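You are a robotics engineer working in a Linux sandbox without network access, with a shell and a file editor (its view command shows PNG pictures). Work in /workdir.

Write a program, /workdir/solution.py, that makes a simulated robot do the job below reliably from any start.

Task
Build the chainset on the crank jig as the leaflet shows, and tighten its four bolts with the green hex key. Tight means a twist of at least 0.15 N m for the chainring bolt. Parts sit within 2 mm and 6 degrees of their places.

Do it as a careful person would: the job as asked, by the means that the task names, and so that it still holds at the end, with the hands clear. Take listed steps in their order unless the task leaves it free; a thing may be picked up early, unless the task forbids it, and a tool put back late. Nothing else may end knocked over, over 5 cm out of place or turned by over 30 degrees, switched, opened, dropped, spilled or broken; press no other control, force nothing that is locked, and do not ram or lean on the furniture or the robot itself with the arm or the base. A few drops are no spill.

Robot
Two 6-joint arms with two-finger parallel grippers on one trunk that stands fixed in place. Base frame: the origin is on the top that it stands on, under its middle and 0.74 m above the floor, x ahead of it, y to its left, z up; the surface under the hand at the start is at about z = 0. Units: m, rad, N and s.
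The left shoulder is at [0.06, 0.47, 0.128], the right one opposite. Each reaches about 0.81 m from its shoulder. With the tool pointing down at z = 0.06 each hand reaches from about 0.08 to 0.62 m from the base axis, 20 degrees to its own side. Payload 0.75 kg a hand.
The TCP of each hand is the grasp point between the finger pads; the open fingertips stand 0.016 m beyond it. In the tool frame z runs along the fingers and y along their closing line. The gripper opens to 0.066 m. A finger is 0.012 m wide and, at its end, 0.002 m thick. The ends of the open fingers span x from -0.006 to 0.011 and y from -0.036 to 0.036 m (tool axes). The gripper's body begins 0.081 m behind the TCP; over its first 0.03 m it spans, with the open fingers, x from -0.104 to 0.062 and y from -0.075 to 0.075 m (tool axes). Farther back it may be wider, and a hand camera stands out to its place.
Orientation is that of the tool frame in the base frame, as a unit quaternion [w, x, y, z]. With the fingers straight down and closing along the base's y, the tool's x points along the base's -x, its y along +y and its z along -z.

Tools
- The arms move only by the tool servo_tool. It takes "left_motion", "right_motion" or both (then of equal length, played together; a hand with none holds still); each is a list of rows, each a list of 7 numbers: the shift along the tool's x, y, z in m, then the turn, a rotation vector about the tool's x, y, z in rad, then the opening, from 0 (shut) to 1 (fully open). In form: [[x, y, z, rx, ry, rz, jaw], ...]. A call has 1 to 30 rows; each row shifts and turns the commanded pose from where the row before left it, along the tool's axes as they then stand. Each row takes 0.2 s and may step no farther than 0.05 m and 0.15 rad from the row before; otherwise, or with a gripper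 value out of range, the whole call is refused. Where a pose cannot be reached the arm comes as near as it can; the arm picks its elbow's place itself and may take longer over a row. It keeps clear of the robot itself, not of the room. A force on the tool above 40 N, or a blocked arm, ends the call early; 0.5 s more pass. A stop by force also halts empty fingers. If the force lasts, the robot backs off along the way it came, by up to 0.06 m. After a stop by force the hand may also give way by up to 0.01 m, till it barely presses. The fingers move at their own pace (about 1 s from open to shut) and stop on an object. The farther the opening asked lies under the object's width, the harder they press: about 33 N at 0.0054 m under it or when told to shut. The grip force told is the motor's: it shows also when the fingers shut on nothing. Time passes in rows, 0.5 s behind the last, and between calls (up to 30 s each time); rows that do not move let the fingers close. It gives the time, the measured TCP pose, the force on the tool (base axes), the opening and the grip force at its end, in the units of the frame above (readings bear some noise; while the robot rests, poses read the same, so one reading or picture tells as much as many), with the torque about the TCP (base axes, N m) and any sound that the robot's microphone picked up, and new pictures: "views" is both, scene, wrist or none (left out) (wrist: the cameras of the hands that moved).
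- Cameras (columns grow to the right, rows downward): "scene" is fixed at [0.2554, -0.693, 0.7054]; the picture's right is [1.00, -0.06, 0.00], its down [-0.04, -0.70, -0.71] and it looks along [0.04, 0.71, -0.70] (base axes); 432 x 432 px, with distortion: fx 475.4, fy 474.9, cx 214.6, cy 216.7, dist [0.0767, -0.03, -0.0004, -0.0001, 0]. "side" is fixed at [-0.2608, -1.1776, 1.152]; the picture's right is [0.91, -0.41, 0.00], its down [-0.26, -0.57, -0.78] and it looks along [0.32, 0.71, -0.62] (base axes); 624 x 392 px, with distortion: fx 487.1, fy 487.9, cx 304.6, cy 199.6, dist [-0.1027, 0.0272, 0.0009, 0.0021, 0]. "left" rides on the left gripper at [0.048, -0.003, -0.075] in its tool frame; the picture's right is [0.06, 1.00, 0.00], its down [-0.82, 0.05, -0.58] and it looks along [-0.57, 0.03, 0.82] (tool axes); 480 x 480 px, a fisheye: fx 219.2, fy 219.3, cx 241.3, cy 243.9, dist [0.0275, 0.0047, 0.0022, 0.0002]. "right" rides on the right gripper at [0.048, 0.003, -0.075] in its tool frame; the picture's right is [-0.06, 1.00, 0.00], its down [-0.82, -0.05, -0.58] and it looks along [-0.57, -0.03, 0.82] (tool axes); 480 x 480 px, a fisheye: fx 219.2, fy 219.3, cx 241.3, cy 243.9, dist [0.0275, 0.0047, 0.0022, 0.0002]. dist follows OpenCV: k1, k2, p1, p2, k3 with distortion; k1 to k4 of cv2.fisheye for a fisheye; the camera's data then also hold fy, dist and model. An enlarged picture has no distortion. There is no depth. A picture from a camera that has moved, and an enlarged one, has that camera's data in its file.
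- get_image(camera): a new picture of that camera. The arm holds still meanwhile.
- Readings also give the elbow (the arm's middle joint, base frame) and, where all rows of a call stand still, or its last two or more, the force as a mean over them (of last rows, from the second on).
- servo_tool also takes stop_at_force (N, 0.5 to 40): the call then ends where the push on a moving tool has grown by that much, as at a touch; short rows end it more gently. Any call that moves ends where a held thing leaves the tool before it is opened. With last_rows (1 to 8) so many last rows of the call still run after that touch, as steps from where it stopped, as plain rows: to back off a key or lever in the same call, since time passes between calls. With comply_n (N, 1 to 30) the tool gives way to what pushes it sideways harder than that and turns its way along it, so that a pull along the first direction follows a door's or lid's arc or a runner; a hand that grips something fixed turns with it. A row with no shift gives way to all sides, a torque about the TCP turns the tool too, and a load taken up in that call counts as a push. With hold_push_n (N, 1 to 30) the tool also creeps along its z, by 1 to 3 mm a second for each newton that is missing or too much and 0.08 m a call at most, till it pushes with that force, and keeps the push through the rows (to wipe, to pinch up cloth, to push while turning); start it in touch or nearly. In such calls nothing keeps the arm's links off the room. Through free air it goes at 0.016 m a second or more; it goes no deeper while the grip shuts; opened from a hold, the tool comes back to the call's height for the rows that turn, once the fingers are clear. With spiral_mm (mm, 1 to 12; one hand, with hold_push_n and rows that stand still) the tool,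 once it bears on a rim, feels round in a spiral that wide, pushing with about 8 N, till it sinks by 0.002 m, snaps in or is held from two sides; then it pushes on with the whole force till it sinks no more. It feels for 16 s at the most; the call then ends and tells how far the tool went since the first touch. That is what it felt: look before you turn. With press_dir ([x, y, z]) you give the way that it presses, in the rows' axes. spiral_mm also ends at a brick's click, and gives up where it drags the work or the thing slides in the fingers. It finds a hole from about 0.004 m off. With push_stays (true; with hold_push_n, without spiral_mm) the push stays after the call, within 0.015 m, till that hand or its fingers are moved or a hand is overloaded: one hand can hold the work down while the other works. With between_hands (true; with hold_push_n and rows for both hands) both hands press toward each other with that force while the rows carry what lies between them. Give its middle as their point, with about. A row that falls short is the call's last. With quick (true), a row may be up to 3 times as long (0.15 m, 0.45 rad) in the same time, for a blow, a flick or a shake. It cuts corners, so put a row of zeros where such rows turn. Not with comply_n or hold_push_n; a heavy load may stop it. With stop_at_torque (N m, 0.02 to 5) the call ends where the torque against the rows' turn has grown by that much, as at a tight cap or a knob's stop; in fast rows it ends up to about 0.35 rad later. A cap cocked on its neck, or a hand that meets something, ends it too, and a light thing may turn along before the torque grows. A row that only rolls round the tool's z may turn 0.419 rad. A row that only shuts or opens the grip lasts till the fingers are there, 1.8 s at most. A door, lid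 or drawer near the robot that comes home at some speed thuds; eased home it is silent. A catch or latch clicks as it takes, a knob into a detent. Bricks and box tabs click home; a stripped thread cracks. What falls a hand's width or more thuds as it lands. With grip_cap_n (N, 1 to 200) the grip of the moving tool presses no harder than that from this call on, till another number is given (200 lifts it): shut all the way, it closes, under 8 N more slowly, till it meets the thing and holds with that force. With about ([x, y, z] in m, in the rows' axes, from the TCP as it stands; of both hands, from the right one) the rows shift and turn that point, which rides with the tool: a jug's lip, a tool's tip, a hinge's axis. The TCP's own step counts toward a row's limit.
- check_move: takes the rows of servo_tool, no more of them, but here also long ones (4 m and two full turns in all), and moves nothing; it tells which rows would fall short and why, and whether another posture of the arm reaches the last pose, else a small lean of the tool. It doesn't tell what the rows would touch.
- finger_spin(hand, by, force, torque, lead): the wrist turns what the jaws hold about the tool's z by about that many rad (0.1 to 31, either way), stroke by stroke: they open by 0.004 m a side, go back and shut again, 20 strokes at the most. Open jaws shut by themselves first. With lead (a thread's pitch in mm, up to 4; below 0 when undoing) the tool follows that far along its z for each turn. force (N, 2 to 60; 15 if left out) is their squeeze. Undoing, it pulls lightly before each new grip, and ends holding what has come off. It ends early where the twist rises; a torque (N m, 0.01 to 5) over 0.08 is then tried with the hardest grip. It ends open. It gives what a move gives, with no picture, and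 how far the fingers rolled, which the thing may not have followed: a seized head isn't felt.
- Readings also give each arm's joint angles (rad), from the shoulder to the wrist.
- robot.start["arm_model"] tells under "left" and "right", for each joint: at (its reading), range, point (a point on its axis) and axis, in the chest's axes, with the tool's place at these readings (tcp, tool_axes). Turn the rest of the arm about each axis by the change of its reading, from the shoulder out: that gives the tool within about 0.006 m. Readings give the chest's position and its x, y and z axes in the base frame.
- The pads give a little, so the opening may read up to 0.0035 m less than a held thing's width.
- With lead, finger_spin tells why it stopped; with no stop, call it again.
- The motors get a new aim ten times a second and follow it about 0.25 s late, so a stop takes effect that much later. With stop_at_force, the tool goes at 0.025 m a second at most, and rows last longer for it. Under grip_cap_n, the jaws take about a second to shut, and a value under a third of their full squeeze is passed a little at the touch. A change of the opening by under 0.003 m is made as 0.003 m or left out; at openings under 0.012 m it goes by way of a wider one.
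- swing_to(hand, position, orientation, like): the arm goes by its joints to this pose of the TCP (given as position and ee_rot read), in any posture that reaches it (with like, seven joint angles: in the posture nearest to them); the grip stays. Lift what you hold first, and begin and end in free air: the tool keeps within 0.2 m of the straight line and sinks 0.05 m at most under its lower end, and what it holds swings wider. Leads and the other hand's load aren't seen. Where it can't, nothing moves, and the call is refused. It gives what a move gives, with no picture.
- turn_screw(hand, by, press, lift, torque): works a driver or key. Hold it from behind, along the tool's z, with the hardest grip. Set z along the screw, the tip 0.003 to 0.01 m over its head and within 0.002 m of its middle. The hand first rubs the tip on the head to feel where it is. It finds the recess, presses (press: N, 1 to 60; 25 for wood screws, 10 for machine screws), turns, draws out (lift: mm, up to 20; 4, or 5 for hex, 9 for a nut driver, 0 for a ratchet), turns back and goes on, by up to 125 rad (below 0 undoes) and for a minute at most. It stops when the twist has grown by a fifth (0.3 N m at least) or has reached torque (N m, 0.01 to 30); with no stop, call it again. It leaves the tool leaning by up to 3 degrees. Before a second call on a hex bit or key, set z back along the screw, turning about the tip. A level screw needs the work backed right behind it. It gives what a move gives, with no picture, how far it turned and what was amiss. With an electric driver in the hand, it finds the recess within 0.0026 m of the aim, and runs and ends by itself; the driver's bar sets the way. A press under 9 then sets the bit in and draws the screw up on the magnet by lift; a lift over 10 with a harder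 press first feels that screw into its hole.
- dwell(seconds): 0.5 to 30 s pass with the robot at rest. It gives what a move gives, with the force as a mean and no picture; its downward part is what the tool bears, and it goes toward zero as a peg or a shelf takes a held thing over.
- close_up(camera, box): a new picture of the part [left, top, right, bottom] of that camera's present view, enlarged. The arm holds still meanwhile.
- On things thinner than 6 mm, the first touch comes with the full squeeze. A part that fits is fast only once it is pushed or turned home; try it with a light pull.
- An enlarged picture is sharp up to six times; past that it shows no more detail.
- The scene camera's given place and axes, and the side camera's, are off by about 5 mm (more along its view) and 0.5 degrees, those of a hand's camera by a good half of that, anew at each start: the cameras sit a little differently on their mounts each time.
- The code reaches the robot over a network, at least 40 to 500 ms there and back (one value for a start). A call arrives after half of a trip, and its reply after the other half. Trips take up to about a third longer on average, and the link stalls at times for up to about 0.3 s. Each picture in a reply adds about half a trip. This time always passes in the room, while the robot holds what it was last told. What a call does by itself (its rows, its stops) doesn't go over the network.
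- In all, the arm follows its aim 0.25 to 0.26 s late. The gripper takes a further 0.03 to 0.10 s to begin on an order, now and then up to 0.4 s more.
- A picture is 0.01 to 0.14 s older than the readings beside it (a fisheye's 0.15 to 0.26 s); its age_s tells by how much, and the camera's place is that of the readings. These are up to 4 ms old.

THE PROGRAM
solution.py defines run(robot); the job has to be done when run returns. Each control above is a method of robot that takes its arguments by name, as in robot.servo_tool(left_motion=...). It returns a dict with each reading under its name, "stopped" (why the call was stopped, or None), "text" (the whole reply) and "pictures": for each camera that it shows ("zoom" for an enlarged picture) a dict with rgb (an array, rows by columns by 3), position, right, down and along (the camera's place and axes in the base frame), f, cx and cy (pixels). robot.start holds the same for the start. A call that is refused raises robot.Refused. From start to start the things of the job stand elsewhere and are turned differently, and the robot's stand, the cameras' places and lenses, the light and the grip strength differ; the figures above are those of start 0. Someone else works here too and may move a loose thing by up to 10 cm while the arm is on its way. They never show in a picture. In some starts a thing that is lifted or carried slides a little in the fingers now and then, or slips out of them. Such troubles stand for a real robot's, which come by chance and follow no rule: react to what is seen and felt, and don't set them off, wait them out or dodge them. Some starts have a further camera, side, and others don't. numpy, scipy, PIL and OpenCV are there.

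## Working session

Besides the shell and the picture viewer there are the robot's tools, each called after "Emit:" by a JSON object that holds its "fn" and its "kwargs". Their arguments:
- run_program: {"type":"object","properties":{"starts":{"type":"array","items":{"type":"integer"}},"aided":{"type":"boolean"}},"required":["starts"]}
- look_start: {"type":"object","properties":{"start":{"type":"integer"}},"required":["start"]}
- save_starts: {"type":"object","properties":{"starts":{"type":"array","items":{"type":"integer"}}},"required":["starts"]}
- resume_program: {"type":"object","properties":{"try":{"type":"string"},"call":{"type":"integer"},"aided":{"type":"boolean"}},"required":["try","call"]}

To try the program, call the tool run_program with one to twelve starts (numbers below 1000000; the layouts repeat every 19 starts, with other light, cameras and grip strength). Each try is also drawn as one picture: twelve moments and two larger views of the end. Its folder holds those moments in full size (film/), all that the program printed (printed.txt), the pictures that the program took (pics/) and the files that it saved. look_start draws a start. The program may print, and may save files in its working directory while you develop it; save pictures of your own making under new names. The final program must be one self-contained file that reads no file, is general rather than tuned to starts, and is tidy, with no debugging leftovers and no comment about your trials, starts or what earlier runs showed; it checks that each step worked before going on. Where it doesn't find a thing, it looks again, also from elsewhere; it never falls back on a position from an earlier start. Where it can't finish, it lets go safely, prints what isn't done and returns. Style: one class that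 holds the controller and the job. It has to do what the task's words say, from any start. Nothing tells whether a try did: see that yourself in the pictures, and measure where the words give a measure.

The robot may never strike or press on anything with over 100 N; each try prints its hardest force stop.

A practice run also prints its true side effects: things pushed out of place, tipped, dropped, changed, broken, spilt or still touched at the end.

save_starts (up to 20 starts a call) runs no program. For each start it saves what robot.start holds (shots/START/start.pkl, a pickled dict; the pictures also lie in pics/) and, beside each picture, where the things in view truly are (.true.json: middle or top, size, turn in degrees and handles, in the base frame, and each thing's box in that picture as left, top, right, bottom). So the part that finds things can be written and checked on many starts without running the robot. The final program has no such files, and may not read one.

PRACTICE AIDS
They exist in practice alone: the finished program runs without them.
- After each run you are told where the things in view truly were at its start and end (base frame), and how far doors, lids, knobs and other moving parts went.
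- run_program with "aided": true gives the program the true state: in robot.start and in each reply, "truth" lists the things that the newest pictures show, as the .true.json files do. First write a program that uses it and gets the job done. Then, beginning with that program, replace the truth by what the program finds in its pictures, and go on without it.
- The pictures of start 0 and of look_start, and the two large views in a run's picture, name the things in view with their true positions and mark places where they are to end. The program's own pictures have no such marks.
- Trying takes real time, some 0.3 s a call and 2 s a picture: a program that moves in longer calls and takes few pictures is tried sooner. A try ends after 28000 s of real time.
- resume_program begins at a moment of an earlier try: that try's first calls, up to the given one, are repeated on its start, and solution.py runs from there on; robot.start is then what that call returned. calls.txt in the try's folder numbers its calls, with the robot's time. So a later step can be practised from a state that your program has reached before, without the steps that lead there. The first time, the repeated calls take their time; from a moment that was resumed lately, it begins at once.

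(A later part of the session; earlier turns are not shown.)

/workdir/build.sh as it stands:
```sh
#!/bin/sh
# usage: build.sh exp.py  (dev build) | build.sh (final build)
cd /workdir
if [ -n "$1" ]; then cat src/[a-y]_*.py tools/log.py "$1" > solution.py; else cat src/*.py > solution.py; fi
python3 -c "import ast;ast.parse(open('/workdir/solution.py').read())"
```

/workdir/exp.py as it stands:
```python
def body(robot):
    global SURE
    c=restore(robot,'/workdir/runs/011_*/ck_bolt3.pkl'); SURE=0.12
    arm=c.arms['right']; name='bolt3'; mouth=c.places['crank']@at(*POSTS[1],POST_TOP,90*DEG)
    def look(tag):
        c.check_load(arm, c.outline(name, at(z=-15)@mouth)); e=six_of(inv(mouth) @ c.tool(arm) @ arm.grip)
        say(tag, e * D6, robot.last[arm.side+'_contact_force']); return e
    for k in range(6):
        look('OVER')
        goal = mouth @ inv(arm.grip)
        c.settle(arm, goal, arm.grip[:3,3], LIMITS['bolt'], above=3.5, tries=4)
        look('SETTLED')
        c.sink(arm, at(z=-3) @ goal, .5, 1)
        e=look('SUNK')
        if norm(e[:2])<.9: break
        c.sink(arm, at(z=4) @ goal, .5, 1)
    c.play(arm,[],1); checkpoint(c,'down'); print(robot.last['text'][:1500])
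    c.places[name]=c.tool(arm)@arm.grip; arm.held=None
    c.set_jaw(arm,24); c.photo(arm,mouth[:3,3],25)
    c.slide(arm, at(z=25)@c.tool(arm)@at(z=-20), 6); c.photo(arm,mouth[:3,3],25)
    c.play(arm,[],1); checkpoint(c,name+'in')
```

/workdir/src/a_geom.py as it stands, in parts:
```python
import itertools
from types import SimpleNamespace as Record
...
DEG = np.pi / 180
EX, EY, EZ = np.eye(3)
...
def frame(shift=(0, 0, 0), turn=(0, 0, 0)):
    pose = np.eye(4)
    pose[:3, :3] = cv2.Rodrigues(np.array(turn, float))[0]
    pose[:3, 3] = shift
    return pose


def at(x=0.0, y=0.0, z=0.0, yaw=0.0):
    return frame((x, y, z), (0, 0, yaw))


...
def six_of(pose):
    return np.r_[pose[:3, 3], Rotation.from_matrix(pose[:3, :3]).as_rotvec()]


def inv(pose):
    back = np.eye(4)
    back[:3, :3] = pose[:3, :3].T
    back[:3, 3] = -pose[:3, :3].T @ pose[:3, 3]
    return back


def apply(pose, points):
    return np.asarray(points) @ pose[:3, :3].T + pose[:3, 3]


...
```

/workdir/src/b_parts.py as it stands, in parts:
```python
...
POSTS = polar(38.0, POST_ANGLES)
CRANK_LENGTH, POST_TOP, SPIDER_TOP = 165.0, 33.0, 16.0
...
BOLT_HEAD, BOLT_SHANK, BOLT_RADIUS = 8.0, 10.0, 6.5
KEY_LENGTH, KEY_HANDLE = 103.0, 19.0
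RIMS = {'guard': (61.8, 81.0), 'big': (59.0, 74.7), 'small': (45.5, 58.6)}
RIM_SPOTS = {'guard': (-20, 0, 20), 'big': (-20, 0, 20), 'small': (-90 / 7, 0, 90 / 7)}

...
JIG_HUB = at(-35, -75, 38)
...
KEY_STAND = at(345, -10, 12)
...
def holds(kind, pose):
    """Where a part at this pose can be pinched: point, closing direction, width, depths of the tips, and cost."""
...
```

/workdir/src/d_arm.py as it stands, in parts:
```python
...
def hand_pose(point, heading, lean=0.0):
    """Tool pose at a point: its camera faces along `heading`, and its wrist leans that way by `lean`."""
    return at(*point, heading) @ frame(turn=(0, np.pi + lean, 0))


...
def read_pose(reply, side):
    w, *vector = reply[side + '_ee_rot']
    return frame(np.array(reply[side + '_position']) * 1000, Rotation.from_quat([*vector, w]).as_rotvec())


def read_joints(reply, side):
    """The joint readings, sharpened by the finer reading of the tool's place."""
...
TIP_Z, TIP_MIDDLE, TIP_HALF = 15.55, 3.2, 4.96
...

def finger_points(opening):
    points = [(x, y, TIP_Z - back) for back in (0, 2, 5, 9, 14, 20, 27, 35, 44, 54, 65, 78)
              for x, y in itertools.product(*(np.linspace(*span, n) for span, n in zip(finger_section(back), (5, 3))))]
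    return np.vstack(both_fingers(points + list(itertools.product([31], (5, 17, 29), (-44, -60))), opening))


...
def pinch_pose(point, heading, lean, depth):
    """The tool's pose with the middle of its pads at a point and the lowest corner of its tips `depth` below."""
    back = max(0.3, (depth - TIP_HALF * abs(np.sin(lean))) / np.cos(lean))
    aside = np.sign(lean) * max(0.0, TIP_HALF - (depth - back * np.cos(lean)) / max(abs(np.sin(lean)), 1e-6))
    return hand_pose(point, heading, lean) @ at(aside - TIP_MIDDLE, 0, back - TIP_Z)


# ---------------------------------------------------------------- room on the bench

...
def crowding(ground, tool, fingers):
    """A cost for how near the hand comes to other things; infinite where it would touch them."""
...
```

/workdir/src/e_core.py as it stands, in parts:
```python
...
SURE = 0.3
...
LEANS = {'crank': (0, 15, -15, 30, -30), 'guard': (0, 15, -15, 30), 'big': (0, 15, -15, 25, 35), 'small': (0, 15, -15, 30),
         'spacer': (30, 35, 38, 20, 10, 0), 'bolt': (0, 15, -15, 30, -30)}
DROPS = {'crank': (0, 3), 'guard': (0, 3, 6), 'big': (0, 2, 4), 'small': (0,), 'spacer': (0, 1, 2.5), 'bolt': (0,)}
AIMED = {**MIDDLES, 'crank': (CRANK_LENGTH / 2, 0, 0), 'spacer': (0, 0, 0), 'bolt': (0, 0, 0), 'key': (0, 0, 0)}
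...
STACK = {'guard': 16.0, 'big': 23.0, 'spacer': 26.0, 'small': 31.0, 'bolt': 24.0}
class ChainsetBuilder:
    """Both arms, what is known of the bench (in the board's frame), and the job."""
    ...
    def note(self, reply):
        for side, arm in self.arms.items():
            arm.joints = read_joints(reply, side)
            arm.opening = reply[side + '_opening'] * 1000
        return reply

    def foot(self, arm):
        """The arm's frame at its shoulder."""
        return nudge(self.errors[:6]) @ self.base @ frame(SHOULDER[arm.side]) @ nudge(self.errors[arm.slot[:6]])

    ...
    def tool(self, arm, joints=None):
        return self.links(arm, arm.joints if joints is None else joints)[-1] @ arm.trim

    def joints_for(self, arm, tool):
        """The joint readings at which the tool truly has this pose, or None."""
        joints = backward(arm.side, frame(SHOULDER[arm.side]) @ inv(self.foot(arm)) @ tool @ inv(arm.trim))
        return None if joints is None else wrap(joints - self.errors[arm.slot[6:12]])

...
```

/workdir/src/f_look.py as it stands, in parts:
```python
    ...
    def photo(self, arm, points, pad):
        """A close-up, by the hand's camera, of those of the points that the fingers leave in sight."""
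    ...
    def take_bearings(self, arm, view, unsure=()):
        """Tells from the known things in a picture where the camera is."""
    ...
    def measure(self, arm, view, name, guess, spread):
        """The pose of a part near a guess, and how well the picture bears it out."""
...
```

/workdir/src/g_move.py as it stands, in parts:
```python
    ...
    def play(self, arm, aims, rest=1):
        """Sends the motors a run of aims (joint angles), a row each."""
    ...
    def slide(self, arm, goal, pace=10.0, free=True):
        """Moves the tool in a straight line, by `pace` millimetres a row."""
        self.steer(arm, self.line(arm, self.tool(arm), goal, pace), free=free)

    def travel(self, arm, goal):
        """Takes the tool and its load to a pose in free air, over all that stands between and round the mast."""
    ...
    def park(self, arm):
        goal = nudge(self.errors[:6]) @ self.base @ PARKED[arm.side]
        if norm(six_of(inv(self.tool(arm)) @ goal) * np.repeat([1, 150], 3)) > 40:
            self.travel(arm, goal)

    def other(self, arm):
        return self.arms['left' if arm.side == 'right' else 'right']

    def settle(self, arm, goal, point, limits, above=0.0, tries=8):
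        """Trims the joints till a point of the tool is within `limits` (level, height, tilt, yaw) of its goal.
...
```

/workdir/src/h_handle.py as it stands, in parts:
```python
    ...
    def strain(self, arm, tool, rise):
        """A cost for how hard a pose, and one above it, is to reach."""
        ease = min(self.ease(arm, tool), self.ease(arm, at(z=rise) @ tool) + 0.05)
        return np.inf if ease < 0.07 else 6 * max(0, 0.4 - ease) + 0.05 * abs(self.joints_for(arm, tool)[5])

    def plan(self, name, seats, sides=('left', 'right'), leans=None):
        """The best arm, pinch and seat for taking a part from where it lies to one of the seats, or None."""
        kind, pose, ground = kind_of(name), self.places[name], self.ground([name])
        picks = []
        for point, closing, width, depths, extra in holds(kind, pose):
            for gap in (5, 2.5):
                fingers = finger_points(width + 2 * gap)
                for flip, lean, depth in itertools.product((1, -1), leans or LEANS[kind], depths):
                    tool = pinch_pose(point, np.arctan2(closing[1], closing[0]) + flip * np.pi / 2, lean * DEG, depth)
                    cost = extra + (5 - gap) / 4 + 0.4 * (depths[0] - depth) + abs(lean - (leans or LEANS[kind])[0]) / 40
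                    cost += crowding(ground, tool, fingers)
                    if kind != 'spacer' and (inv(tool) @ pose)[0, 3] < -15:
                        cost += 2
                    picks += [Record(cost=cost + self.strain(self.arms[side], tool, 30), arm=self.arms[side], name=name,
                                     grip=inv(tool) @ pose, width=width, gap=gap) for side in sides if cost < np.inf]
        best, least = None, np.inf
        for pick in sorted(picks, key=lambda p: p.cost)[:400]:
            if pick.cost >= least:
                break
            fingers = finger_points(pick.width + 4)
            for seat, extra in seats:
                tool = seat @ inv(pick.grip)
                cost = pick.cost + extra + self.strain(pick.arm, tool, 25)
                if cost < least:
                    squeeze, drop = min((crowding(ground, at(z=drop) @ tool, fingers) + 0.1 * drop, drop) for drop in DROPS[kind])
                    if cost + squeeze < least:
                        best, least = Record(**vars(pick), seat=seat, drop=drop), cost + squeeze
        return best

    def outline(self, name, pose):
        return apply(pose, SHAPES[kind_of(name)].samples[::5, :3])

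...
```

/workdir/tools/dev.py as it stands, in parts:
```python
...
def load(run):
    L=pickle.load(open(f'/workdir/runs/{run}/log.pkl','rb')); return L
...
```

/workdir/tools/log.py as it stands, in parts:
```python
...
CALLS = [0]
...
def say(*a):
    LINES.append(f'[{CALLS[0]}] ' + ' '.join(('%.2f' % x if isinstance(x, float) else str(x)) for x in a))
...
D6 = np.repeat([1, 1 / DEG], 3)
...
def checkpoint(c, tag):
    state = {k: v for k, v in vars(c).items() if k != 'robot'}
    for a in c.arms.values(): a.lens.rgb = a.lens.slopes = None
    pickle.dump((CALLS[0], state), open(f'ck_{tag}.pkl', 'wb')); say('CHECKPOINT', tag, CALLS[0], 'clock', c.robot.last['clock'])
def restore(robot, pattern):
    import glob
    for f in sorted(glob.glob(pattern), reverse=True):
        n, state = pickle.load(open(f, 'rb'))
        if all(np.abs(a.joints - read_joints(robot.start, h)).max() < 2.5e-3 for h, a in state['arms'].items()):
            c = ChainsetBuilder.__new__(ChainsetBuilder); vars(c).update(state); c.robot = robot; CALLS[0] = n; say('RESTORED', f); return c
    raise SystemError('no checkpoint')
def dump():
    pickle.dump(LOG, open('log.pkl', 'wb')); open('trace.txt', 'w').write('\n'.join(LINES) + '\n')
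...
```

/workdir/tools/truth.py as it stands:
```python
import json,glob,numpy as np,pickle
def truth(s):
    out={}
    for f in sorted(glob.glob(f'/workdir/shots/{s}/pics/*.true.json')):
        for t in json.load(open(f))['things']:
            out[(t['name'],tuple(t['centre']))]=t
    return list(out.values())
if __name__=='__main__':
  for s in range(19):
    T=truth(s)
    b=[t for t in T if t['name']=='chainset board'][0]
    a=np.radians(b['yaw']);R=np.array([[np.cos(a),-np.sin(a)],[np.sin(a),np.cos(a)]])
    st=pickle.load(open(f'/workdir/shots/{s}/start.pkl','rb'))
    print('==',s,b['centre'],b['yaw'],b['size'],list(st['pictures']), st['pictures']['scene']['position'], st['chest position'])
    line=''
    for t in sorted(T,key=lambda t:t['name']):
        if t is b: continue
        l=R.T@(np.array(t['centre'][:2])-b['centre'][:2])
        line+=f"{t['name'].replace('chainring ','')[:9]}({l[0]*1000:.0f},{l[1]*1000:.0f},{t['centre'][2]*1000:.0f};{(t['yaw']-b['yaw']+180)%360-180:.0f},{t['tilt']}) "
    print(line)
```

Emit:
{"fn": "resume_program", "kwargs": {"try": "011_start0", "call": 271}}

```text
start 0: the program ran to its end; ended at 409 s after 0 calls; force stops 0; side effects: ring bolt is still touched; picture: runs/012_start0/film.png
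truly, at the start (base frame, m): crank arm middle [0.458, 0.05, 0.037], turned -84.0 degrees; chain guard middle [0.402, 0.306, 0.028], turned -84.0 degrees; big chainring middle [0.457, -0.181, 0.026], turned -84.0 degrees; small chainring middle [0.241, 0.249, 0.026], turned -84.0 degrees; chainring spacer middle [0.318, -0.165, 0.023], turned -84.0 degrees; chainring spacer middle [0.322, -0.201, 0.023], turned -84.0 degrees; chainring spacer middle [0.325, -0.236, 0.023], turned -84.0 degrees; chainring spacer middle [0.329, -0.272, 0.023], turned -84.0 degrees; chainring bolt middle [0.212, -0.196, 0.006], turned -174.0 degrees; chainring bolt middle [0.4, -0.004, 0.018], turned 112.0 degrees; chainring bolt middle [0.285, -0.167, 0.018], turned 81.0 degrees; chainring bolt middle [0.413, -0.339, 0.006], turned -126.0 degrees; chainset board middle [0.359, 0.036, 0.024], turned -84.0 degrees; crank jig middle [0.289, -0.012, 0.032], turned -84.0 degrees; hex key middle [0.385, -0.309, 0.064], turned 6.0 degrees; chainset leaflet middle [0.642, 0.051, 0.133], turned -83.0 degrees
truly, at the end (base frame, m): crank arm middle [0.288, -0.009, 0.055], turned -84.0 degrees; chain guard middle [0.281, 0.062, 0.058], turned -84.0 degrees; big chainring middle [0.281, 0.062, 0.063], turned -84.0 degrees; small chainring middle [0.281, 0.062, 0.071], turned -84.0 degrees; chainring spacer middle [0.31, 0.038, 0.067], turned 48.0 degrees; chainring bolt middle [0.212, -0.196, 0.006], turned -174.0 degrees; chainring bolt middle [0.4, -0.004, 0.018], turned 112.0 degrees; chainring bolt middle [0.285, -0.167, 0.018], turned 81.0 degrees; chainring bolt middle [0.305, 0.094, 0.086], turned -130.0 degrees; chainset board middle [0.359, 0.035, 0.024], turned -84.0 degrees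; crank jig middle [0.289, -0.012, 0.032], turned -84.0 degrees; chainset leaflet middle [0.642, 0.051, 0.133], turned -83.0 degrees; hex key middle [0.385, -0.309, 0.064], turned 6.0 degrees
Traceback (most recent call last):
  File "solution.py", line 1270, in run
    try: body(Spy(robot))
         ~~~~^^^^^^^^^^^^
  File "solution.py", line 1275, in body
    c=restore(robot,'/workdir/runs/011_*/ck_bolt3.pkl'); SURE=0.12
  File "solution.py", line 1260, in restore
    raise SystemError('no checkpoint')
SystemError: no checkpoint
real 0
```

```bash
cd /workdir && cat runs/012_start0/trace.txt | cut -c1-200
```

```text
(no output)
```

```bash
cd /workdir && ls runs/011_start0 runs/012_start0; sed -n '250,275p' runs/011_start0/calls.txt | cut -c1-150; tail -3 runs/012_start0/calls.txt | cut -c1-150
```

```text
runs/011_start0:
calls.txt
ck_bolt3.pkl
ck_bolt3in.pkl
film
film.png
log.pkl
pics
printed.txt
solution.py
trace.txt

runs/012_start0:
calls.txt
film
film.png
log.pkl
printed.txt
solution.py
trace.txt
250 376.0 s close_up
251 376.3 s close_up
252 377.6 s servo_tool
253 384.5 s servo_tool
254 386.1 s servo_tool
255 386.1 s close_up
256 387.7 s servo_tool
257 387.7 s close_up
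258 388.9 s servo_tool
259 389.8 s servo_tool
260 390.8 s servo_tool
261 391.8 s servo_tool
262 393.3 s servo_tool
263 394.6 s servo_tool
264 396.4 s servo_tool
265 403.0 s servo_tool
266 404.0 s servo_tool
267 404.0 s close_up
268 406.7 s servo_tool
269 406.7 s close_up
270 408.0 s servo_tool
271 408.7 s servo_tool
272 410.1 s servo_tool
273 410.1 s close_up
274 411.6 s servo_tool
275 411.7 s close_up
269 406.7 s close_up
270 408.0 s servo_tool
271 408.7 s servo_tool
```

```bash
cd /workdir && python3 - <<'E'
p='tools/log.py'; s=open(p).read()
a=s.index("def restore("); b=s.index("def dump(")
s=s[:a]+'''def restore(robot, pattern):
    import glob
    off = lambda state: max(np.abs(a.joints - read_joints(robot.start, h)).max() for h, a in state['arms'].items())
    f, (n, state) = min([(f, pickle.load(open(f, 'rb'))) for f in glob.glob(pattern)], key=lambda t: off(t[1][1]))
    c = ChainsetBuilder.__new__(ChainsetBuilder); vars(c).update(state); c.robot = robot; CALLS[0] = n; say('RESTORED', f, 1e3 * off(state))
    c.note(robot.start); return c
'''+s[b:]
open(p,'w').write(s)
E
./build.sh exp.py
```

```text
(no output)
```

Emit:
{"fn": "resume_program", "kwargs": {"try": "011_start0", "call": 271}}

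```text
start 0: the program ran to its end; ended at 449 s after 47 calls; force stops 0; side effects: none; picture: runs/013_start0/film.png
truly, at the start (base frame, m): crank arm middle [0.458, 0.05, 0.037], turned -84.0 degrees; chain guard middle [0.402, 0.306, 0.028], turned -84.0 degrees; big chainring middle [0.457, -0.181, 0.026], turned -84.0 degrees; small chainring middle [0.241, 0.249, 0.026], turned -84.0 degrees; chainring spacer middle [0.318, -0.165, 0.023], turned -84.0 degrees; chainring spacer middle [0.322, -0.201, 0.023], turned -84.0 degrees; chainring spacer middle [0.325, -0.236, 0.023], turned -84.0 degrees; chainring spacer middle [0.329, -0.272, 0.023], turned -84.0 degrees; chainring bolt middle [0.212, -0.196, 0.006], turned -174.0 degrees; chainring bolt middle [0.4, -0.004, 0.018], turned 112.0 degrees; chainring bolt middle [0.285, -0.167, 0.018], turned 81.0 degrees; chainring bolt middle [0.413, -0.339, 0.006], turned -126.0 degrees; chainset board middle [0.359, 0.036, 0.024], turned -84.0 degrees; crank jig middle [0.289, -0.012, 0.032], turned -84.0 degrees; hex key middle [0.385, -0.309, 0.064], turned 6.0 degrees; chainset leaflet middle [0.642, 0.051, 0.133], turned -83.0 degrees
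truly, at the end (base frame, m): crank arm middle [0.288, -0.008, 0.055], turned -84.0 degrees; chain guard middle [0.281, 0.063, 0.058], turned -84.0 degrees; big chainring middle [0.281, 0.063, 0.063], turned -84.0 degrees; small chainring middle [0.281, 0.063, 0.071], turned -84.0 degrees; chainring spacer middle [0.305, 0.093, 0.067], turned 58.0 degrees; chainring spacer middle [0.31, 0.039, 0.067], turned 44.0 degrees; chainring bolt middle [0.212, -0.196, 0.006], turned -174.0 degrees; chainring bolt middle [0.4, -0.004, 0.018], turned 112.0 degrees; chainring bolt middle [0.285, -0.167, 0.018], turned 81.0 degrees; chainring bolt middle [0.305, 0.092, 0.078], turned -149.0 degrees; crank jig middle [0.289, -0.012, 0.032], turned -84.0 degrees; chainset board middle [0.359, 0.035, 0.024], turned -84.0 degrees; chainset leaflet middle [0.642, 0.051, 0.133], turned -83.0 degrees; hex key middle [0.385, -0.309, 0.064], turned 6.0 degrees
clock: 444.6
left_position: [0.3851, 0.3888, 0.2237]
left_ee_rot: [0.023, 0.003, 1.0, -0.003]
left_contact_force: [3.7, -2.0, 2.0]
left_mean force: [3.99, -0.86, 0.82]
left_moment: [-0.03, -0.1, 0.03]
left_opening: 0.0496
left_grip_force: 0.1
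left_joint angles: [0.248, -0.11, 0.0, 1.712, -0.005, 1.494, 0.243]
left_elbow: [0.086, 0.463, 0.4331]
right_position: [0.3023, 0.0775, 0.0792]
right_ee_rot: [-0.025, 0.884, -0.003, 0.467]
right_contact_force: [-0.3, 0.4, 3.1]
right_mean force: [-0.14, 0.79, 2.74]
right_moment: [-0.07, 0.0, -0.14]
right_opening: 0.0118
right_grip_force: 32.6
right_joint angles: [1.428, 0.824, 0.0, 1.075, -1.035, 1.234, -1.34]
right_elbow: [0.0969, -0.212, 0.2881]
right joints allow a turn about the tool's z of: [4.363, -1.571]
chest position: [0.0001, -0.0, 0.128]
chest axes: [[1.0, 0.0, 0.0], [0.0, 1.0, 0.0], [0.0, 0.0, 1.0]]
real 131
```

```bash
cd /workdir && cat runs/013_start0/trace.txt | cut -c1-200
```

```text
[271] RESTORED /workdir/runs/011_start0/ck_bolt3.pkl 6.77
[272]   match 272 measure_grip<check_load bolt3 score 0.47 n 112 strain 2.54 [ 2.14  0.01 -2.   -0.06 -1.57 -0.19]
[272]   match 272 take_bearings<check_load 13 score 0.62 n 398 strain 2.36 [ 0.52 -1.25 -0.64 -0.33  0.03 -0.1 ]
[272] OVER [-0.54  2.13  6.97  0.27  1.76 -0.54] [1.0, 5.7, -1.2]
[276]   settle right False 4 [-0.63 -0.04  3.63]
[277]   match 277 measure_grip<check_load bolt3 score 0.47 n 117 strain 0.39 [ 0.16  0.03 -0.38  0.03 -0.42  0.04]
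[277]   match 277 take_bearings<check_load 13 score 0.63 n 420 strain 0.40 [ 0.2  -0.18 -0.01 -0.03 -0.03 -0.03]
[277] SETTLED [-0.45  0.76  3.95  0.57  1.3  -1.  ] [-0.5, 2.8, -0.1]
[278]   sink right 1 [-0.51  0.48  2.32]
[279]   match 279 measure_grip<check_load bolt3 score 0.47 n 118 strain 1.01 [ 0.14 -0.02 -0.48 -0.49 -1.46 -0.81]
[279]   match 279 take_bearings<check_load 13 score 0.56 n 344 strain 4.84 [-1.31 -2.25 -0.26 -0.69  0.56  0.09]
[279] SUNK [-1.55  0.01 -0.53 -0.29  2.04 -0.77] [0.3, -7.4, 3.3]
[280]   sink right 1 [-0.42 -1.33 -4.51]
[281]   match 281 measure_grip<check_load bolt3 score 0.49 n 117 strain 0.19 [-0.    0.03 -0.03 -0.06  0.39 -0.09]
[281]   match 281 take_bearings<check_load 13 score 0.57 n 334 strain 1.91 [-0.25  0.74 -1.18  0.1  -0.01 -0.03]
[281] OVER [-1.48 -0.06 -0.81 -0.2   1.98 -0.93] [1.2, 3.9, -4.4]
[285]   settle right False 4 [ 0.3  -0.32  1.8 ]
[286]   match 286 measure_grip<check_load bolt3 score 0.47 n 115 strain 1.74 [-1.47 -0.05  1.18  0.35 -1.49  0.34]
[286]   match 286 take_bearings<check_load 13 score 0.60 n 411 strain 2.36 [ 0.82  0.85  0.68  0.24 -0.31 -0.1 ]
[286] SETTLED [-0.4  -0.01  0.64  0.31  1.69 -1.32] [0.2, -2.6, -2.1]
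[287]   sink right 1 [ 0.05 -0.3   2.27]
[288]   match 288 measure_grip<check_load bolt3 score 0.45 n 118 strain 1.92 [ 1.19  0.03 -1.89 -0.32 -0.69 -0.35]
[288]   match 288 take_bearings<check_load 13 score 0.60 n 330 strain 1.09 [0.02 0.21 0.34 0.18 0.17 0.02]
[288] SUNK [-1.79 -0.06 -0.28 -0.17  2.38 -1.37] [1.0, -2.1, 2.2]
[289]   sink right 1 [-0.8  -1.14 -4.37]
[290]   match 290 measure_grip<check_load bolt3 score 0.45 n 118 strain 0.29 [-0.    0.03  0.02 -0.16  0.24 -0.35]
[290]   match 290 take_bearings<check_load 13 score 0.60 n 344 strain 1.21 [-0.25  0.7  -0.2   0.02 -0.12 -0.12]
[290] OVER [-1.82 -0.14 -0.24 -0.5   2.4  -1.48] [1.0, -0.1, -4.8]
[294]   settle right False 4 [ 0.06 -1.78  3.48]
[295]   match 295 measure_grip<check_load bolt3 score 0.44 n 119 strain 0.37 [-0.11  0.02  0.13 -0.28  0.13 -0.39]
[295]   match 295 take_bearings<check_load 13 score 0.53 n 345 strain 8.60 [-0.73  2.17 -2.2   1.9   0.01  0.6 ]
[295] SETTLED [-2.33 -0.57  0.31 -0.15  1.68 -1.52] [-3.4, -8.1, -3.9]
[296]   sink right 1 [ 0.04 -0.96  1.08]
[297]   match 297 measure_grip<check_load bolt3 score 0.43 n 100 strain 0.58 [-0.03 -0.02  0.06 -0.31 -1.1  -0.34]
[297]   match 297 take_bearings<check_load 13 score 0.60 n 348 strain 4.20 [ 0.45 -0.67  2.1  -0.67  0.01 -0.42]
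[297] SUNK [-1.74 -0.25 -0.08 -0.77  1.82 -2.06] [-0.4, -5.0, 1.2]
[298]   sink right 1 [-0.63 -1.08 -3.92]
[299]   match 299 measure_grip<check_load bolt3 score 0.41 n 119 strain 0.53 [ 0.03 -0.02 -0.11  0.07 -1.17  0.13]
[299]   match 299 take_bearings<check_load 13 score 0.60 n 352 strain 3.19 [-0.26 -1.36  0.24 -0.68 -0.02 -0.06]
[299] OVER [-2.02 -0.18  0.1  -0.63  2.39 -2.18] [-0.3, -3.6, -5.2]
[303]   settle right False 4 [-4.33  1.15 11.7 ]
[304]   match 304 measure_grip<check_load bolt3 score 0.58 n 120 strain 0.80 [-0.12  0.04  0.27 -0.58 -0.73 -0.8 ]
[304]   match 304 take_bearings<check_load 13 score 0.66 n 383 strain 3.01 [-0.17 -1.17  0.78 -0.58  0.18  0.06]
[304] SETTLED [ 0.79  4.21 12.24  0.2  -0.01  0.72] [-0.8, -4.2, 0.0]
[305]   sink right 1 [-3.95  1.45  4.85]
[306]   match 306 measure_grip<check_load bolt3 score 0.44 n 119 strain 0.61 [-0.12 -0.08  0.26  0.29 -0.43  0.68]
[306]   match 306 take_bearings<check_load 13 score 0.62 n 366 strain 2.25 [ 0.37 -1.08  0.8  -0.34 -0.06  0.07]
[306] SUNK [ 1.09  4.43  2.18  0.   -0.12  0.62] [-0.5, -4.1, 2.7]
[307]   sink right 1 [-4.37  1.3   3.94]
[308]   match 308 measure_grip<check_load bolt3 score 0.57 n 119 strain 0.38 [ 0.07  0.06 -0.14 -0.26  0.51 -0.27]
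[308]   match 308 take_bearings<check_load 13 score 0.61 n 386 strain 2.05 [-0.51  0.81 -0.93  0.2   0.11 -0.15]
[308] OVER [ 2.58  4.28  7.17  0.2  -0.54  0.43] [0.4, 4.5, -1.4]
[309]   settle right True 1 [0.07 0.29 3.34]
[310]   match 310 measure_grip<check_load bolt3 score 0.43 n 120 strain 0.44 [ 0.06 -0.03 -0.17 -0.01 -0.63  0.43]
[310]   match 310 take_bearings<check_load 13 score 0.59 n 434 strain 0.79 [ 0.18 -0.35 -0.08 -0.14  0.03  0.07]
[310] SETTLED [-0.01  0.3   3.42  0.58  1.16 -1.04] [-0.2, -0.4, -1.2]
[311]   sink right 1 [-0.18  0.97  4.76]
[312]   match 312 measure_grip<check_load bolt3 score 0.37 n 120 strain 0.31 [-0.12 -0.01  0.24 -0.23  0.3  -0.08]
[312]   match 312 take_bearings<check_load 13 score 0.59 n 430 strain 0.56 [-0.01 -0.34 -0.16  0.   -0.06  0.03]
[312] SUNK [ 0.59  0.1   1.31  0.55  0.65 -1.44] [-0.5, -0.1, 3.5]
[313] CHECKPOINT down 313 clock 444.60
[314]   jaw right 24 -> 23.60 F 0.00
[318] CHECKPOINT bolt3in 318 clock 449.00
```

```bash
cd /workdir && python3 tools/ov.py 013_start0 279 288 295 310 312 312r 315r 317r
```

```text
(no output)
```

View /workdir/pics/ov.png

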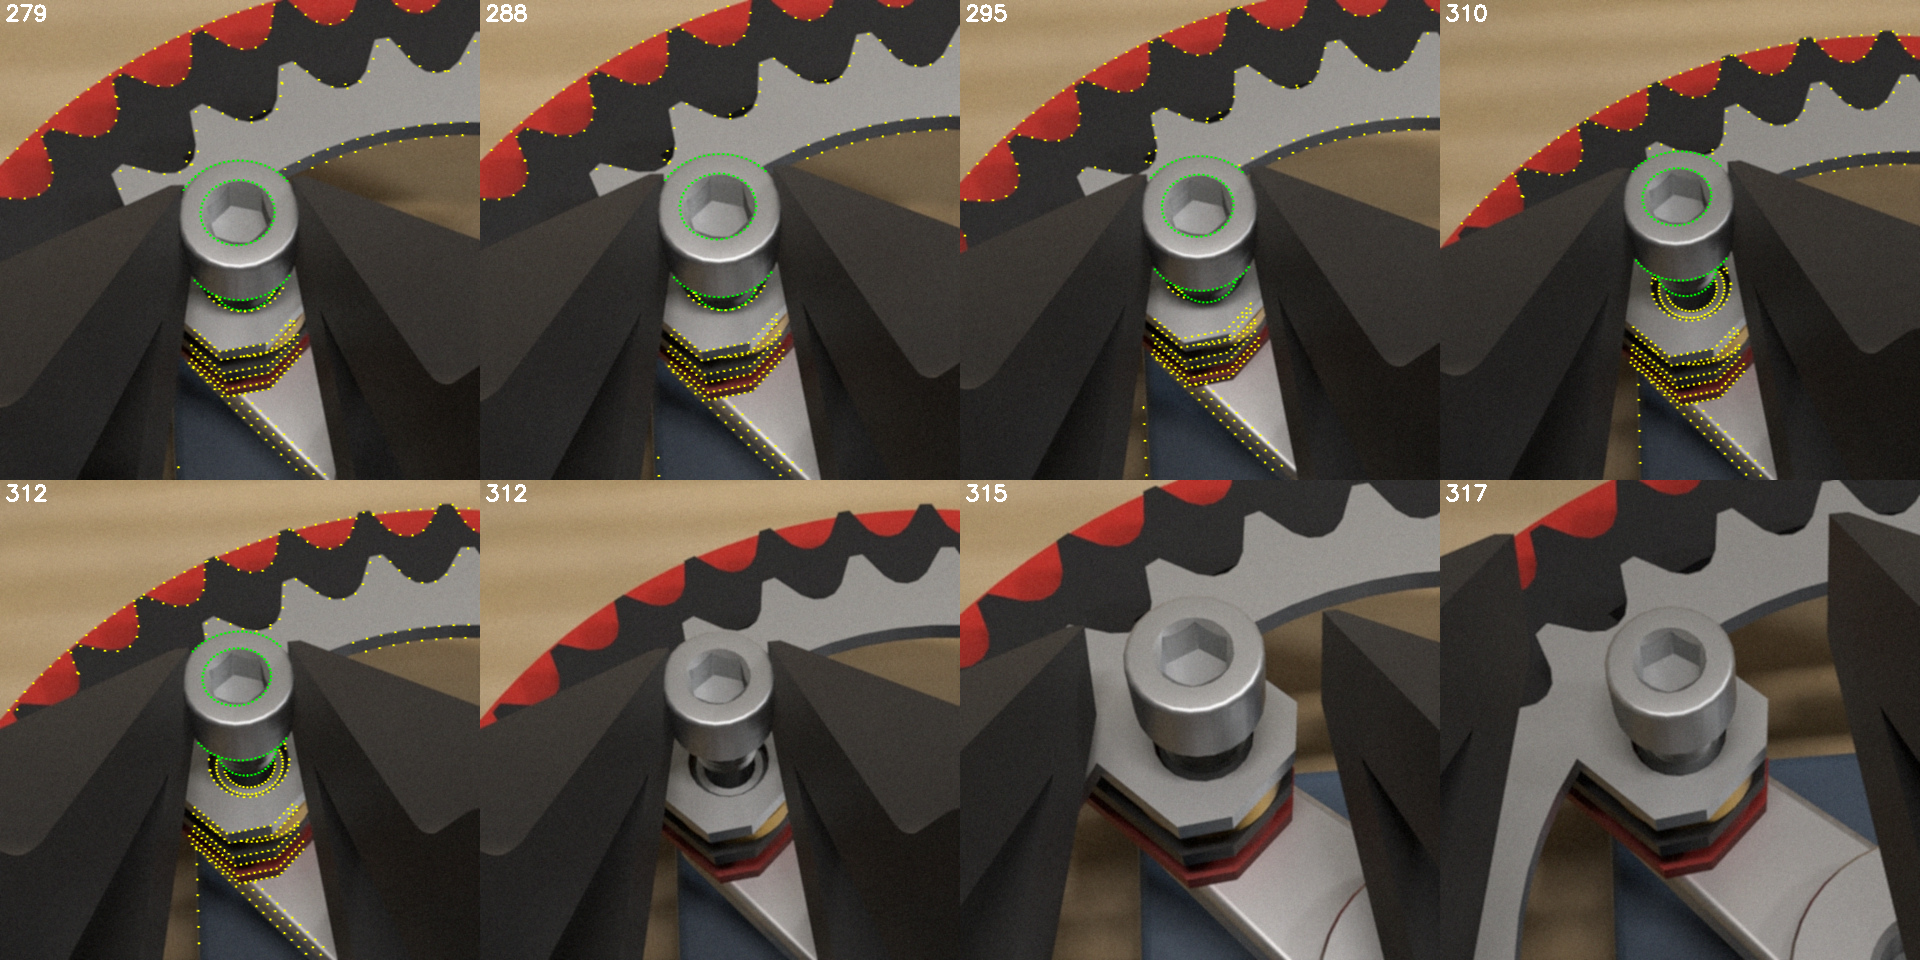

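```bash
cd /workdir && cat > exp.py <<'E'
def body(robot):
    global SURE
    c=restore(robot,'/workdir/runs/013_*/ck_bolt3in.pkl'); SURE=0.2
    arm=c.arms['left']; name='bolt3'; seat=c.places['crank']@at(*POSTS[1],POST_TOP-2); c.places[name]=seat
    c.park(c.other(arm)); arm.jaw=30
    out=seat[:3,3]-c.foot(arm)[:3,3]
    goal=hand_pose(apply(seat,(0,0,BOLT_SHANK+1.5+TIP_Z)),np.arctan2(out[1],out[0]))
    def look(tag):
        v=c.photo(arm,c.outline(name,seat),25); c.take_bearings(arm,v,[name]); p,s=c.measure(arm,v,name,c.places[name],(.1,.1,3,.01,.01,.01))
        c.places[name]=seat@at(z=(p-seat)[2,3])
        say(tag,'bolt z',p[2,3],s,'tool',six_of(inv(goal)@c.tool(arm))*D6,robot.last['left_contact_force'],robot.last['clock'])
    c.travel(arm,at(z=25)@goal); look('A')
    c.slide(arm,at(z=4)@goal); look('B')
    c.settle(arm,goal,(0,0,TIP_Z),(.6,1,.02,.1),tries=4); look('C')
    c.play(arm,[],1); checkpoint(c,'spin')
    for by in (6,12,31):
        r=c.note(robot.finger_spin(hand='left',by=by,lead=1.25)); print([l for l in r['text'].split('\n') if not l.startswith(('left_','right_','chest'))], r['stopped'])
        look('SPUN')
    c.note(robot.swing_to(hand='left',position=(np.array(r['left_position'])+[0,0,.03]).tolist(),orientation=r['left_ee_rot']))
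    arm.command=at(z=30)@read_pose(r,'left'); look('UP')
    c.play(arm,[],1); checkpoint(c,'spun')
E
./build.sh exp.py
```

```text
(no output)
```

Emit:
{"fn": "resume_program", "kwargs": {"try": "013_start0", "call": 318}}

```text
start 0: the program ran to its end; ended at 604 s after 18 calls; force stops 0; side effects: none; picture: runs/014_start0/film.png
truly, at the start (base frame, m): crank arm middle [0.458, 0.05, 0.037], turned -84.0 degrees; chain guard middle [0.402, 0.306, 0.028], turned -84.0 degrees; big chainring middle [0.457, -0.181, 0.026], turned -84.0 degrees; small chainring middle [0.241, 0.249, 0.026], turned -84.0 degrees; chainring spacer middle [0.318, -0.165, 0.023], turned -84.0 degrees; chainring spacer middle [0.322, -0.201, 0.023], turned -84.0 degrees; chainring spacer middle [0.325, -0.236, 0.023], turned -84.0 degrees; chainring spacer middle [0.329, -0.272, 0.023], turned -84.0 degrees; chainring bolt middle [0.212, -0.196, 0.006], turned -174.0 degrees; chainring bolt middle [0.4, -0.004, 0.018], turned 112.0 degrees; chainring bolt middle [0.285, -0.167, 0.018], turned 81.0 degrees; chainring bolt middle [0.413, -0.339, 0.006], turned -126.0 degrees; chainset board middle [0.359, 0.036, 0.024], turned -84.0 degrees; crank jig middle [0.289, -0.012, 0.032], turned -84.0 degrees; hex key middle [0.385, -0.309, 0.064], turned 6.0 degrees; chainset leaflet middle [0.642, 0.051, 0.133], turned -83.0 degrees
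truly, at the end (base frame, m): crank arm middle [0.289, -0.008, 0.055], turned -84.0 degrees; chain guard middle [0.281, 0.062, 0.058], turned -84.0 degrees; big chainring middle [0.281, 0.062, 0.063], turned -84.0 degrees; small chainring middle [0.282, 0.062, 0.071], turned -84.0 degrees; chainring spacer middle [0.252, 0.086, 0.067], turned 46.0 degrees; chainring spacer middle [0.31, 0.039, 0.067], turned 43.0 degrees; chainring bolt middle [0.212, -0.196, 0.006], turned -174.0 degrees; chainring bolt middle [0.4, -0.003, 0.018], turned 112.0 degrees; chainring bolt middle [0.285, -0.167, 0.018], turned 81.0 degrees; chainring bolt middle [0.305, 0.092, 0.071], turned -112.0 degrees; chainset board middle [0.359, 0.036, 0.024], turned -84.0 degrees; crank jig middle [0.289, -0.012, 0.032], turned -84.0 degrees; hex key middle [0.385, -0.309, 0.064], turned 6.0 degrees; chainset leaflet middle [0.642, 0.051, 0.133], turned -83.0 degrees; scrap tray middle [0.522, -0.661, 0.013], turned -84.0 degrees
['clock: 493.4', 'fingers rolled: 6.004', 'strokes: 4'] None
['clock: 533.1', 'fingers rolled: 12.008', 'strokes: 5'] None
['clock: 601.5', 'fingers rolled: 19.199', 'strokes: 7'] None
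real 325
```

```bash
cd /workdir && cat runs/014_start0/trace.txt | cut -c1-200
```

```text
[318] RESTORED /workdir/runs/013_start0/ck_bolt3in.pkl 0.30
[322]   match 322 take_bearings<look 13 score 0.62 n 908 strain 2.82 [-0.68 -0.8  -0.64 -0.01  0.41 -0.41]
[322]   match 322 measure<look bolt3 score 0.67 n 171 strain 3.20 [-0.09  0.21  0.42 -0.86  1.18 -0.07]
[322] A bolt z 69.42 0.67 tool [ -1.35   0.11 -24.51   0.35   0.17   0.41] [-2.8, 4.0, -0.6] 462.00
[324]   match 324 take_bearings<look 13 score 0.63 n 903 strain 0.46 [ 0.13 -0.27  0.02 -0.02 -0.05 -0.02]
[324]   match 324 measure<look bolt3 score 0.70 n 176 strain 3.06 [ 0.05  0.3  -0.17 -0.25  0.88 -0.03]
[324] B bolt z 69.26 0.70 tool [-0.19  1.   -3.36 -0.09  0.15  0.38] [1.0, -0.5, 1.9] 463.80
[325]   settle left True 1 [ 0.2  -0.13  0.67]
[326]   match 326 take_bearings<look 13 score 0.65 n 914 strain 0.32 [ 0.01  0.21 -0.09  0.01 -0.02  0.01]
[326]   match 326 measure<look bolt3 score 0.68 n 177 strain 3.14 [ 0.05  0.27 -0.02 -0.6   1.07 -0.01]
[326] C bolt z 69.24 0.68 tool [-0.   -0.14 -0.5   0.19 -0.04 -0.04] [1.9, -2.0, 2.5] 465.20
[327] CHECKPOINT spin 327 clock 466.30
[329]   match 329 take_bearings<look 13 score 0.57 n 672 strain 3.20 [ 1.14  1.43  0.42  0.3  -0.41  0.16]
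[329]   match 329 measure<look bolt3 score 0.57 n 161 strain 1.89 [ 0.07 -0.19 -1.42 -0.12  0.34  0.04]
[329] SPUN bolt z 67.82 0.57 tool [  2.47  -0.71   5.49  -0.3   -0.32 -18.05] [1.4, -1.4, 0.5] 493.40
[331]   match 331 take_bearings<look 13 score 0.57 n 974 strain 3.09 [-1.01 -1.57  0.54 -0.78  0.01  0.01]
[331]   match 331 measure<look bolt3 score 0.52 n 161 strain 3.19 [-0.03  0.3  -0.97  0.99 -0.48 -0.01]
[331] SPUN bolt z 66.85 0.52 tool [ -0.57   1.64   3.37  -1.14  -0.06 127.47] [1.4, -1.6, 0.4] 533.10
[333]   match 333 take_bearings<look 13 score 0.56 n 701 strain 1.31 [ 0.52 -0.76 -0.13 -0.08  0.1   0.11]
[333]   match 333 measure<look bolt3 score 0.60 n 161 strain 4.15 [ 0.26  0.04 -4.43  1.56 -0.94 -0.01]
[333] SPUN bolt z 62.42 0.60 tool [  0.19  -0.77   3.09  -1.44   0.06 144.52] [0.2, -0.3, 0.0] 601.50
[335]   match 335 take_bearings<look 13 score 0.54 n 658 strain 2.78 [-0.3   0.58 -1.83 -0.21 -0.02  0.04]
[335]   match 335 measure<look bolt3 score 0.56 n 161 strain 4.15 [ 0.21  0.03 -0.    1.66 -1.38 -0.09]
[335] UP bolt z 62.43 0.56 tool [  3.17  -0.94  -8.83   0.97   0.96 144.47] [-0.8, 1.5, -2.1] 602.80
[336] CHECKPOINT spun 336 clock 604.10
```

```bash
cd /workdir
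python3 - <<'E'
p='src/d_arm.py'; s=open(p).read()
s=s.replace('''# ---------------------------------------------------------------- room on the bench''','''def pinches(kind, pose, leans):
    """The ways to take a part at this pose: the tool's pose, the width between the fingers, and a cost."""
    if kind == 'key' and pose[2, 2] > 0.7:
        return [(pose @ at(yaw=end) @ at(0, 26, KEY_LENGTH - KEY_HANDLE / 2, slant * DEG) @ frame(turn=EX * np.pi / 2)
                 @ at(yaw=roll) @ at(-TIP_MIDDLE, 0, 4.5 - TIP_Z), KEY_HANDLE, abs(slant) / 100)
                for end, roll, slant in itertools.product((0, np.pi), (0, np.pi), range(-70, 71, 10))]
    found = []
    for point, closing, width, depths, extra in holds(kind, pose):
        for flip, lean, depth in itertools.product((1, -1), leans, depths):
            tool = pinch_pose(point, np.arctan2(closing[1], closing[0]) + flip * np.pi / 2, lean * DEG, depth)
            unseen = kind in LARGE and (inv(tool) @ pose)[0, 3] < -15
            found.append((tool, width, extra + 0.4 * (depths[0] - depth) + abs(lean - leans[0]) / 40 + 2 * unseen))
    return found


# ---------------------------------------------------------------- room on the bench''')
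open(p,'w').write(s)
p='src/b_parts.py'; s=open(p).read()
s=s.replace("RIM_SPOTS =","LARGE = ('crank', *RIMS)\nRIM_SPOTS =")
open(p,'w').write(s)
p='src/h_handle.py'; s=open(p).read()
a=s.index("        for point, closing, width"); b=s.index("        best, least = None")
s=s[:a]+'''        for (tool, width, cost), gap in itertools.product(pinches(kind, pose, leans or LEANS[kind]), (5, 2.5)):
            cost += (5 - gap) / 4 + crowding(ground, tool, finger_points(width + 2 * gap))
            picks += [Record(cost=cost + self.strain(self.arms[side], tool, 30), arm=self.arms[side], name=name,
                             grip=inv(tool) @ pose, width=width, gap=gap) for side in sides if cost < np.inf]
'''+s[b:]
open(p,'w').write(s)
p='src/d_arm.py'; s=open(p).read()
s=s.replace("def finger_points(","@functools.lru_cache(64)\ndef finger_points(")
open(p,'w').write(s)
p='src/a_geom.py'; s=open(p).read()
s=s.replace("import itertools","import functools\nimport itertools")
open(p,'w').write(s)
p='src/e_core.py'; s=open(p).read()
s=s.replace("'bolt': (0, 15, -15, 30, -30)}","'bolt': (0, 15, -15, 30, -30), 'key': (0,)}").replace("'bolt': (0,)}","'bolt': (0,), 'key': (0,)}")
open(p,'w').write(s)
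E
cat > tools/sim.py <<'E'
# offline controller for planning checks
import sys,pickle,time,glob
sys.path.insert(0,'/workdir/tools')
from truth import truth
exec(compile(''.join(open(f).read() for f in sorted(glob.glob('/workdir/src/[a-y]_*.py'))),'src','exec'))
np.set_printoptions(precision=2,suppress=True,linewidth=200)
def offline(s):
    c=ChainsetBuilder(Record(start=pickle.load(open(f'/workdir/shots/{s}/start.pkl','rb'))))
    b=[t for t in truth(s) if t['name']=='chainset board'][0]; c.base=inv(at(b['centre'][0]*1e3,b['centre'][1]*1e3,0,b['yaw']*DEG))
    c.tb=np.array([apply(c.base,np.array(t['centre'])*1e3) for t in truth(s) if 'bolt' in t['name']])
    return c
def stacked(c):
    c.places['crank']=JIG_HUB
    for n in RIMS: c.places[n]=JIG_HUB@at(z=STACK[n])
    for k in range(4): c.places[f'spacer{k}']=JIG_HUB@at(*POSTS[k],STACK['spacer'])
E
python3 - <<'E'
exec(open('/workdir/tools/sim.py').read())
for s in range(19):
    c=offline(s); stacked(c); t=time.time()
    p=c.plan('key',[(KEY_STAND,0)],('right',))
    T=p and KEY_STAND@inv(p.grip)
    print(s,'L',c.foot(c.arms['left'])[:2,3].round(),'R',c.foot(c.arms['right'])[:2,3].round(),'mast',c.base[:2,3].round(),p and ('%.2f'%p.cost,T[:3,3],T[:3,2],T[:3,1],c.joints_for(p.arm,T)))
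E
```

```text
0 L [-463. -252.] R [ 472. -350.] mast [  -2. -361.] ('0.61', array([355.52, -40.65, 105.5 ]), array([-0.77,  0.64,  0.  ]), array([ 0., -0.,  1.]), array([-0.09,  0.27,  2.71,  2.06,  1.49, -1.43]))
1 L [-488. -268.] R [ 451. -317.] mast [ -21. -352.] ('0.67', array([356.17, -38.75, 105.5 ]), array([-0.87,  0.5 ,  0.  ]), array([ 0., -0.,  1.]), array([-0.36,  0.28,  2.68,  1.68,  1.55, -1.39]))
2 L [-470. -305.] R [ 465. -207.] mast [   4. -315.] ('0.86', array([354.29,  22.79, 105.5 ]), array([-0.94, -0.34,  0.  ]), array([0., 0., 1.]), array([-0.36,  0.43,  2.27,  1.02,  1.82, -1.2 ]))
3 L [-496. -159.] R [ 437. -273.] mast [ -37. -276.] ('0.77', array([356.48, -36.77, 105.5 ]), array([-0.94,  0.34,  0.  ]), array([ 0., -0.,  1.]), array([-0.45,  0.28,  2.66,  1.36,  1.61, -1.38]))
4 L [-461. -335.] R [ 476. -253.] mast [  13. -354.] ('0.99', array([354.29,  22.79, 105.5 ]), array([-0.94, -0.34,  0.  ]), array([0., 0., 1.]), array([-0.28,  0.5 ,  2.1 ,  1.1 ,  1.84, -1.09]))
5 L [-402. -294.] R [ 535. -212.] mast [  72. -313.] ('0.70', array([352.97,  24.3 , 105.5 ]), array([-0.87, -0.5 ,  0.  ]), array([0., 0., 1.]), array([-0.06,  0.48,  2.16,  1.13,  1.81, -1.11]))
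6 L [-456. -257.] R [ 479. -355.] mast [   5. -366.] ('0.57', array([355.52, -40.65, 105.5 ]), array([-0.77,  0.64,  0.  ]), array([ 0., -0.,  1.]), array([-0.06,  0.27,  2.7 ,  2.1 ,  1.48, -1.42]))
7 L [-436. -368.] R [ 499. -269.] mast [  38. -378.] ('0.86', array([354.29,  22.79, 105.5 ]), array([-0.94, -0.34,  0.  ]), array([0., 0., 1.]), array([-0.22,  0.52,  2.05,  1.17,  1.82, -1.05]))
8 L [-449. -279.] R [ 491. -262.] mast [  22. -331.] ('0.90', array([354.29,  22.79, 105.5 ]), array([-0.94, -0.34,  0.  ]), array([0., 0., 1.]), array([-0.16,  0.51,  2.07,  1.14,  1.82, -1.07]))
9 L [-375. -266.] R [ 562. -348.] mast [  88. -367.] ('0.17', array([343.77, -47.44, 105.5 ]), array([-0.17,  0.98,  0.  ]), array([ 0.,  0., -1.]), array([ 1.14,  0.29,  2.62, -2.25,  1.43,  1.4 ]))
10 L [-420. -263.] R [ 519. -214.] mast [  53. -299.] ('0.76', array([354.29,  22.79, 105.5 ]), array([-0.94, -0.34,  0.  ]), array([0., 0., 1.]), array([-0.13,  0.43,  2.28,  1.18,  1.75, -1.16]))
11 L [-440. -313.] R [ 498. -248.] mast [  33. -341.] ('0.78', array([354.29,  22.79, 105.5 ]), array([-0.94, -0.34,  0.  ]), array([0., 0., 1.]), array([-0.2 ,  0.48,  2.14,  1.15,  1.8 , -1.1 ]))
12 L [-439. -330.] R [ 497. -248.] mast [  34. -348.] ('0.78', array([354.29,  22.79, 105.5 ]), array([-0.94, -0.34,  0.  ]), array([0., 0., 1.]), array([-0.22,  0.48,  2.14,  1.15,  1.8 , -1.1 ]))
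13 L [-446. -291.] R [ 492. -242.] mast [  26. -326.] ('0.79', array([354.29,  22.79, 105.5 ]), array([-0.94, -0.34,  0.  ]), array([0., 0., 1.]), array([-0.2 ,  0.48,  2.16,  1.13,  1.81, -1.12]))
14 L [-464. -288.] R [ 476. -304.] mast [   5. -356.] ('0.77', array([356.48, -36.77, 105.5 ]), array([-0.94,  0.34,  0.  ]), array([ 0., -0.,  1.]), array([-0.31,  0.29,  2.62,  1.59,  1.57, -1.35]))
15 L [-495. -210.] R [ 444. -260.] mast [ -28. -295.] ('0.83', array([356.48, -36.77, 105.5 ]), array([-0.94,  0.34,  0.  ]), array([ 0., -0.,  1.]), array([-0.52,  0.27,  2.72,  1.35,  1.61, -1.42]))
16 L [-451. -301.] R [ 489. -268.] mast [  21. -344.] ('0.94', array([354.29,  22.79, 105.5 ]), array([-0.94, -0.34,  0.  ]), array([0., 0., 1.]), array([-0.18,  0.52,  2.05,  1.14,  1.83, -1.06]))
17 L [-429. -348.] R [ 506. -249.] mast [  45. -358.] ('0.75', array([354.29,  22.79, 105.5 ]), array([-0.94, -0.34,  0.  ]), array([0., 0., 1.]), array([-0.21,  0.49,  2.13,  1.17,  1.79, -1.09]))
18 L [-463. -222.] R [ 472. -320.] mast [  -2. -331.] ('0.67', array([356.17, -38.75, 105.5 ]), array([-0.87,  0.5 ,  0.  ]), array([ 0., -0.,  1.]), array([-0.2 ,  0.27,  2.69,  1.79,  1.53, -1.4 ]))
```

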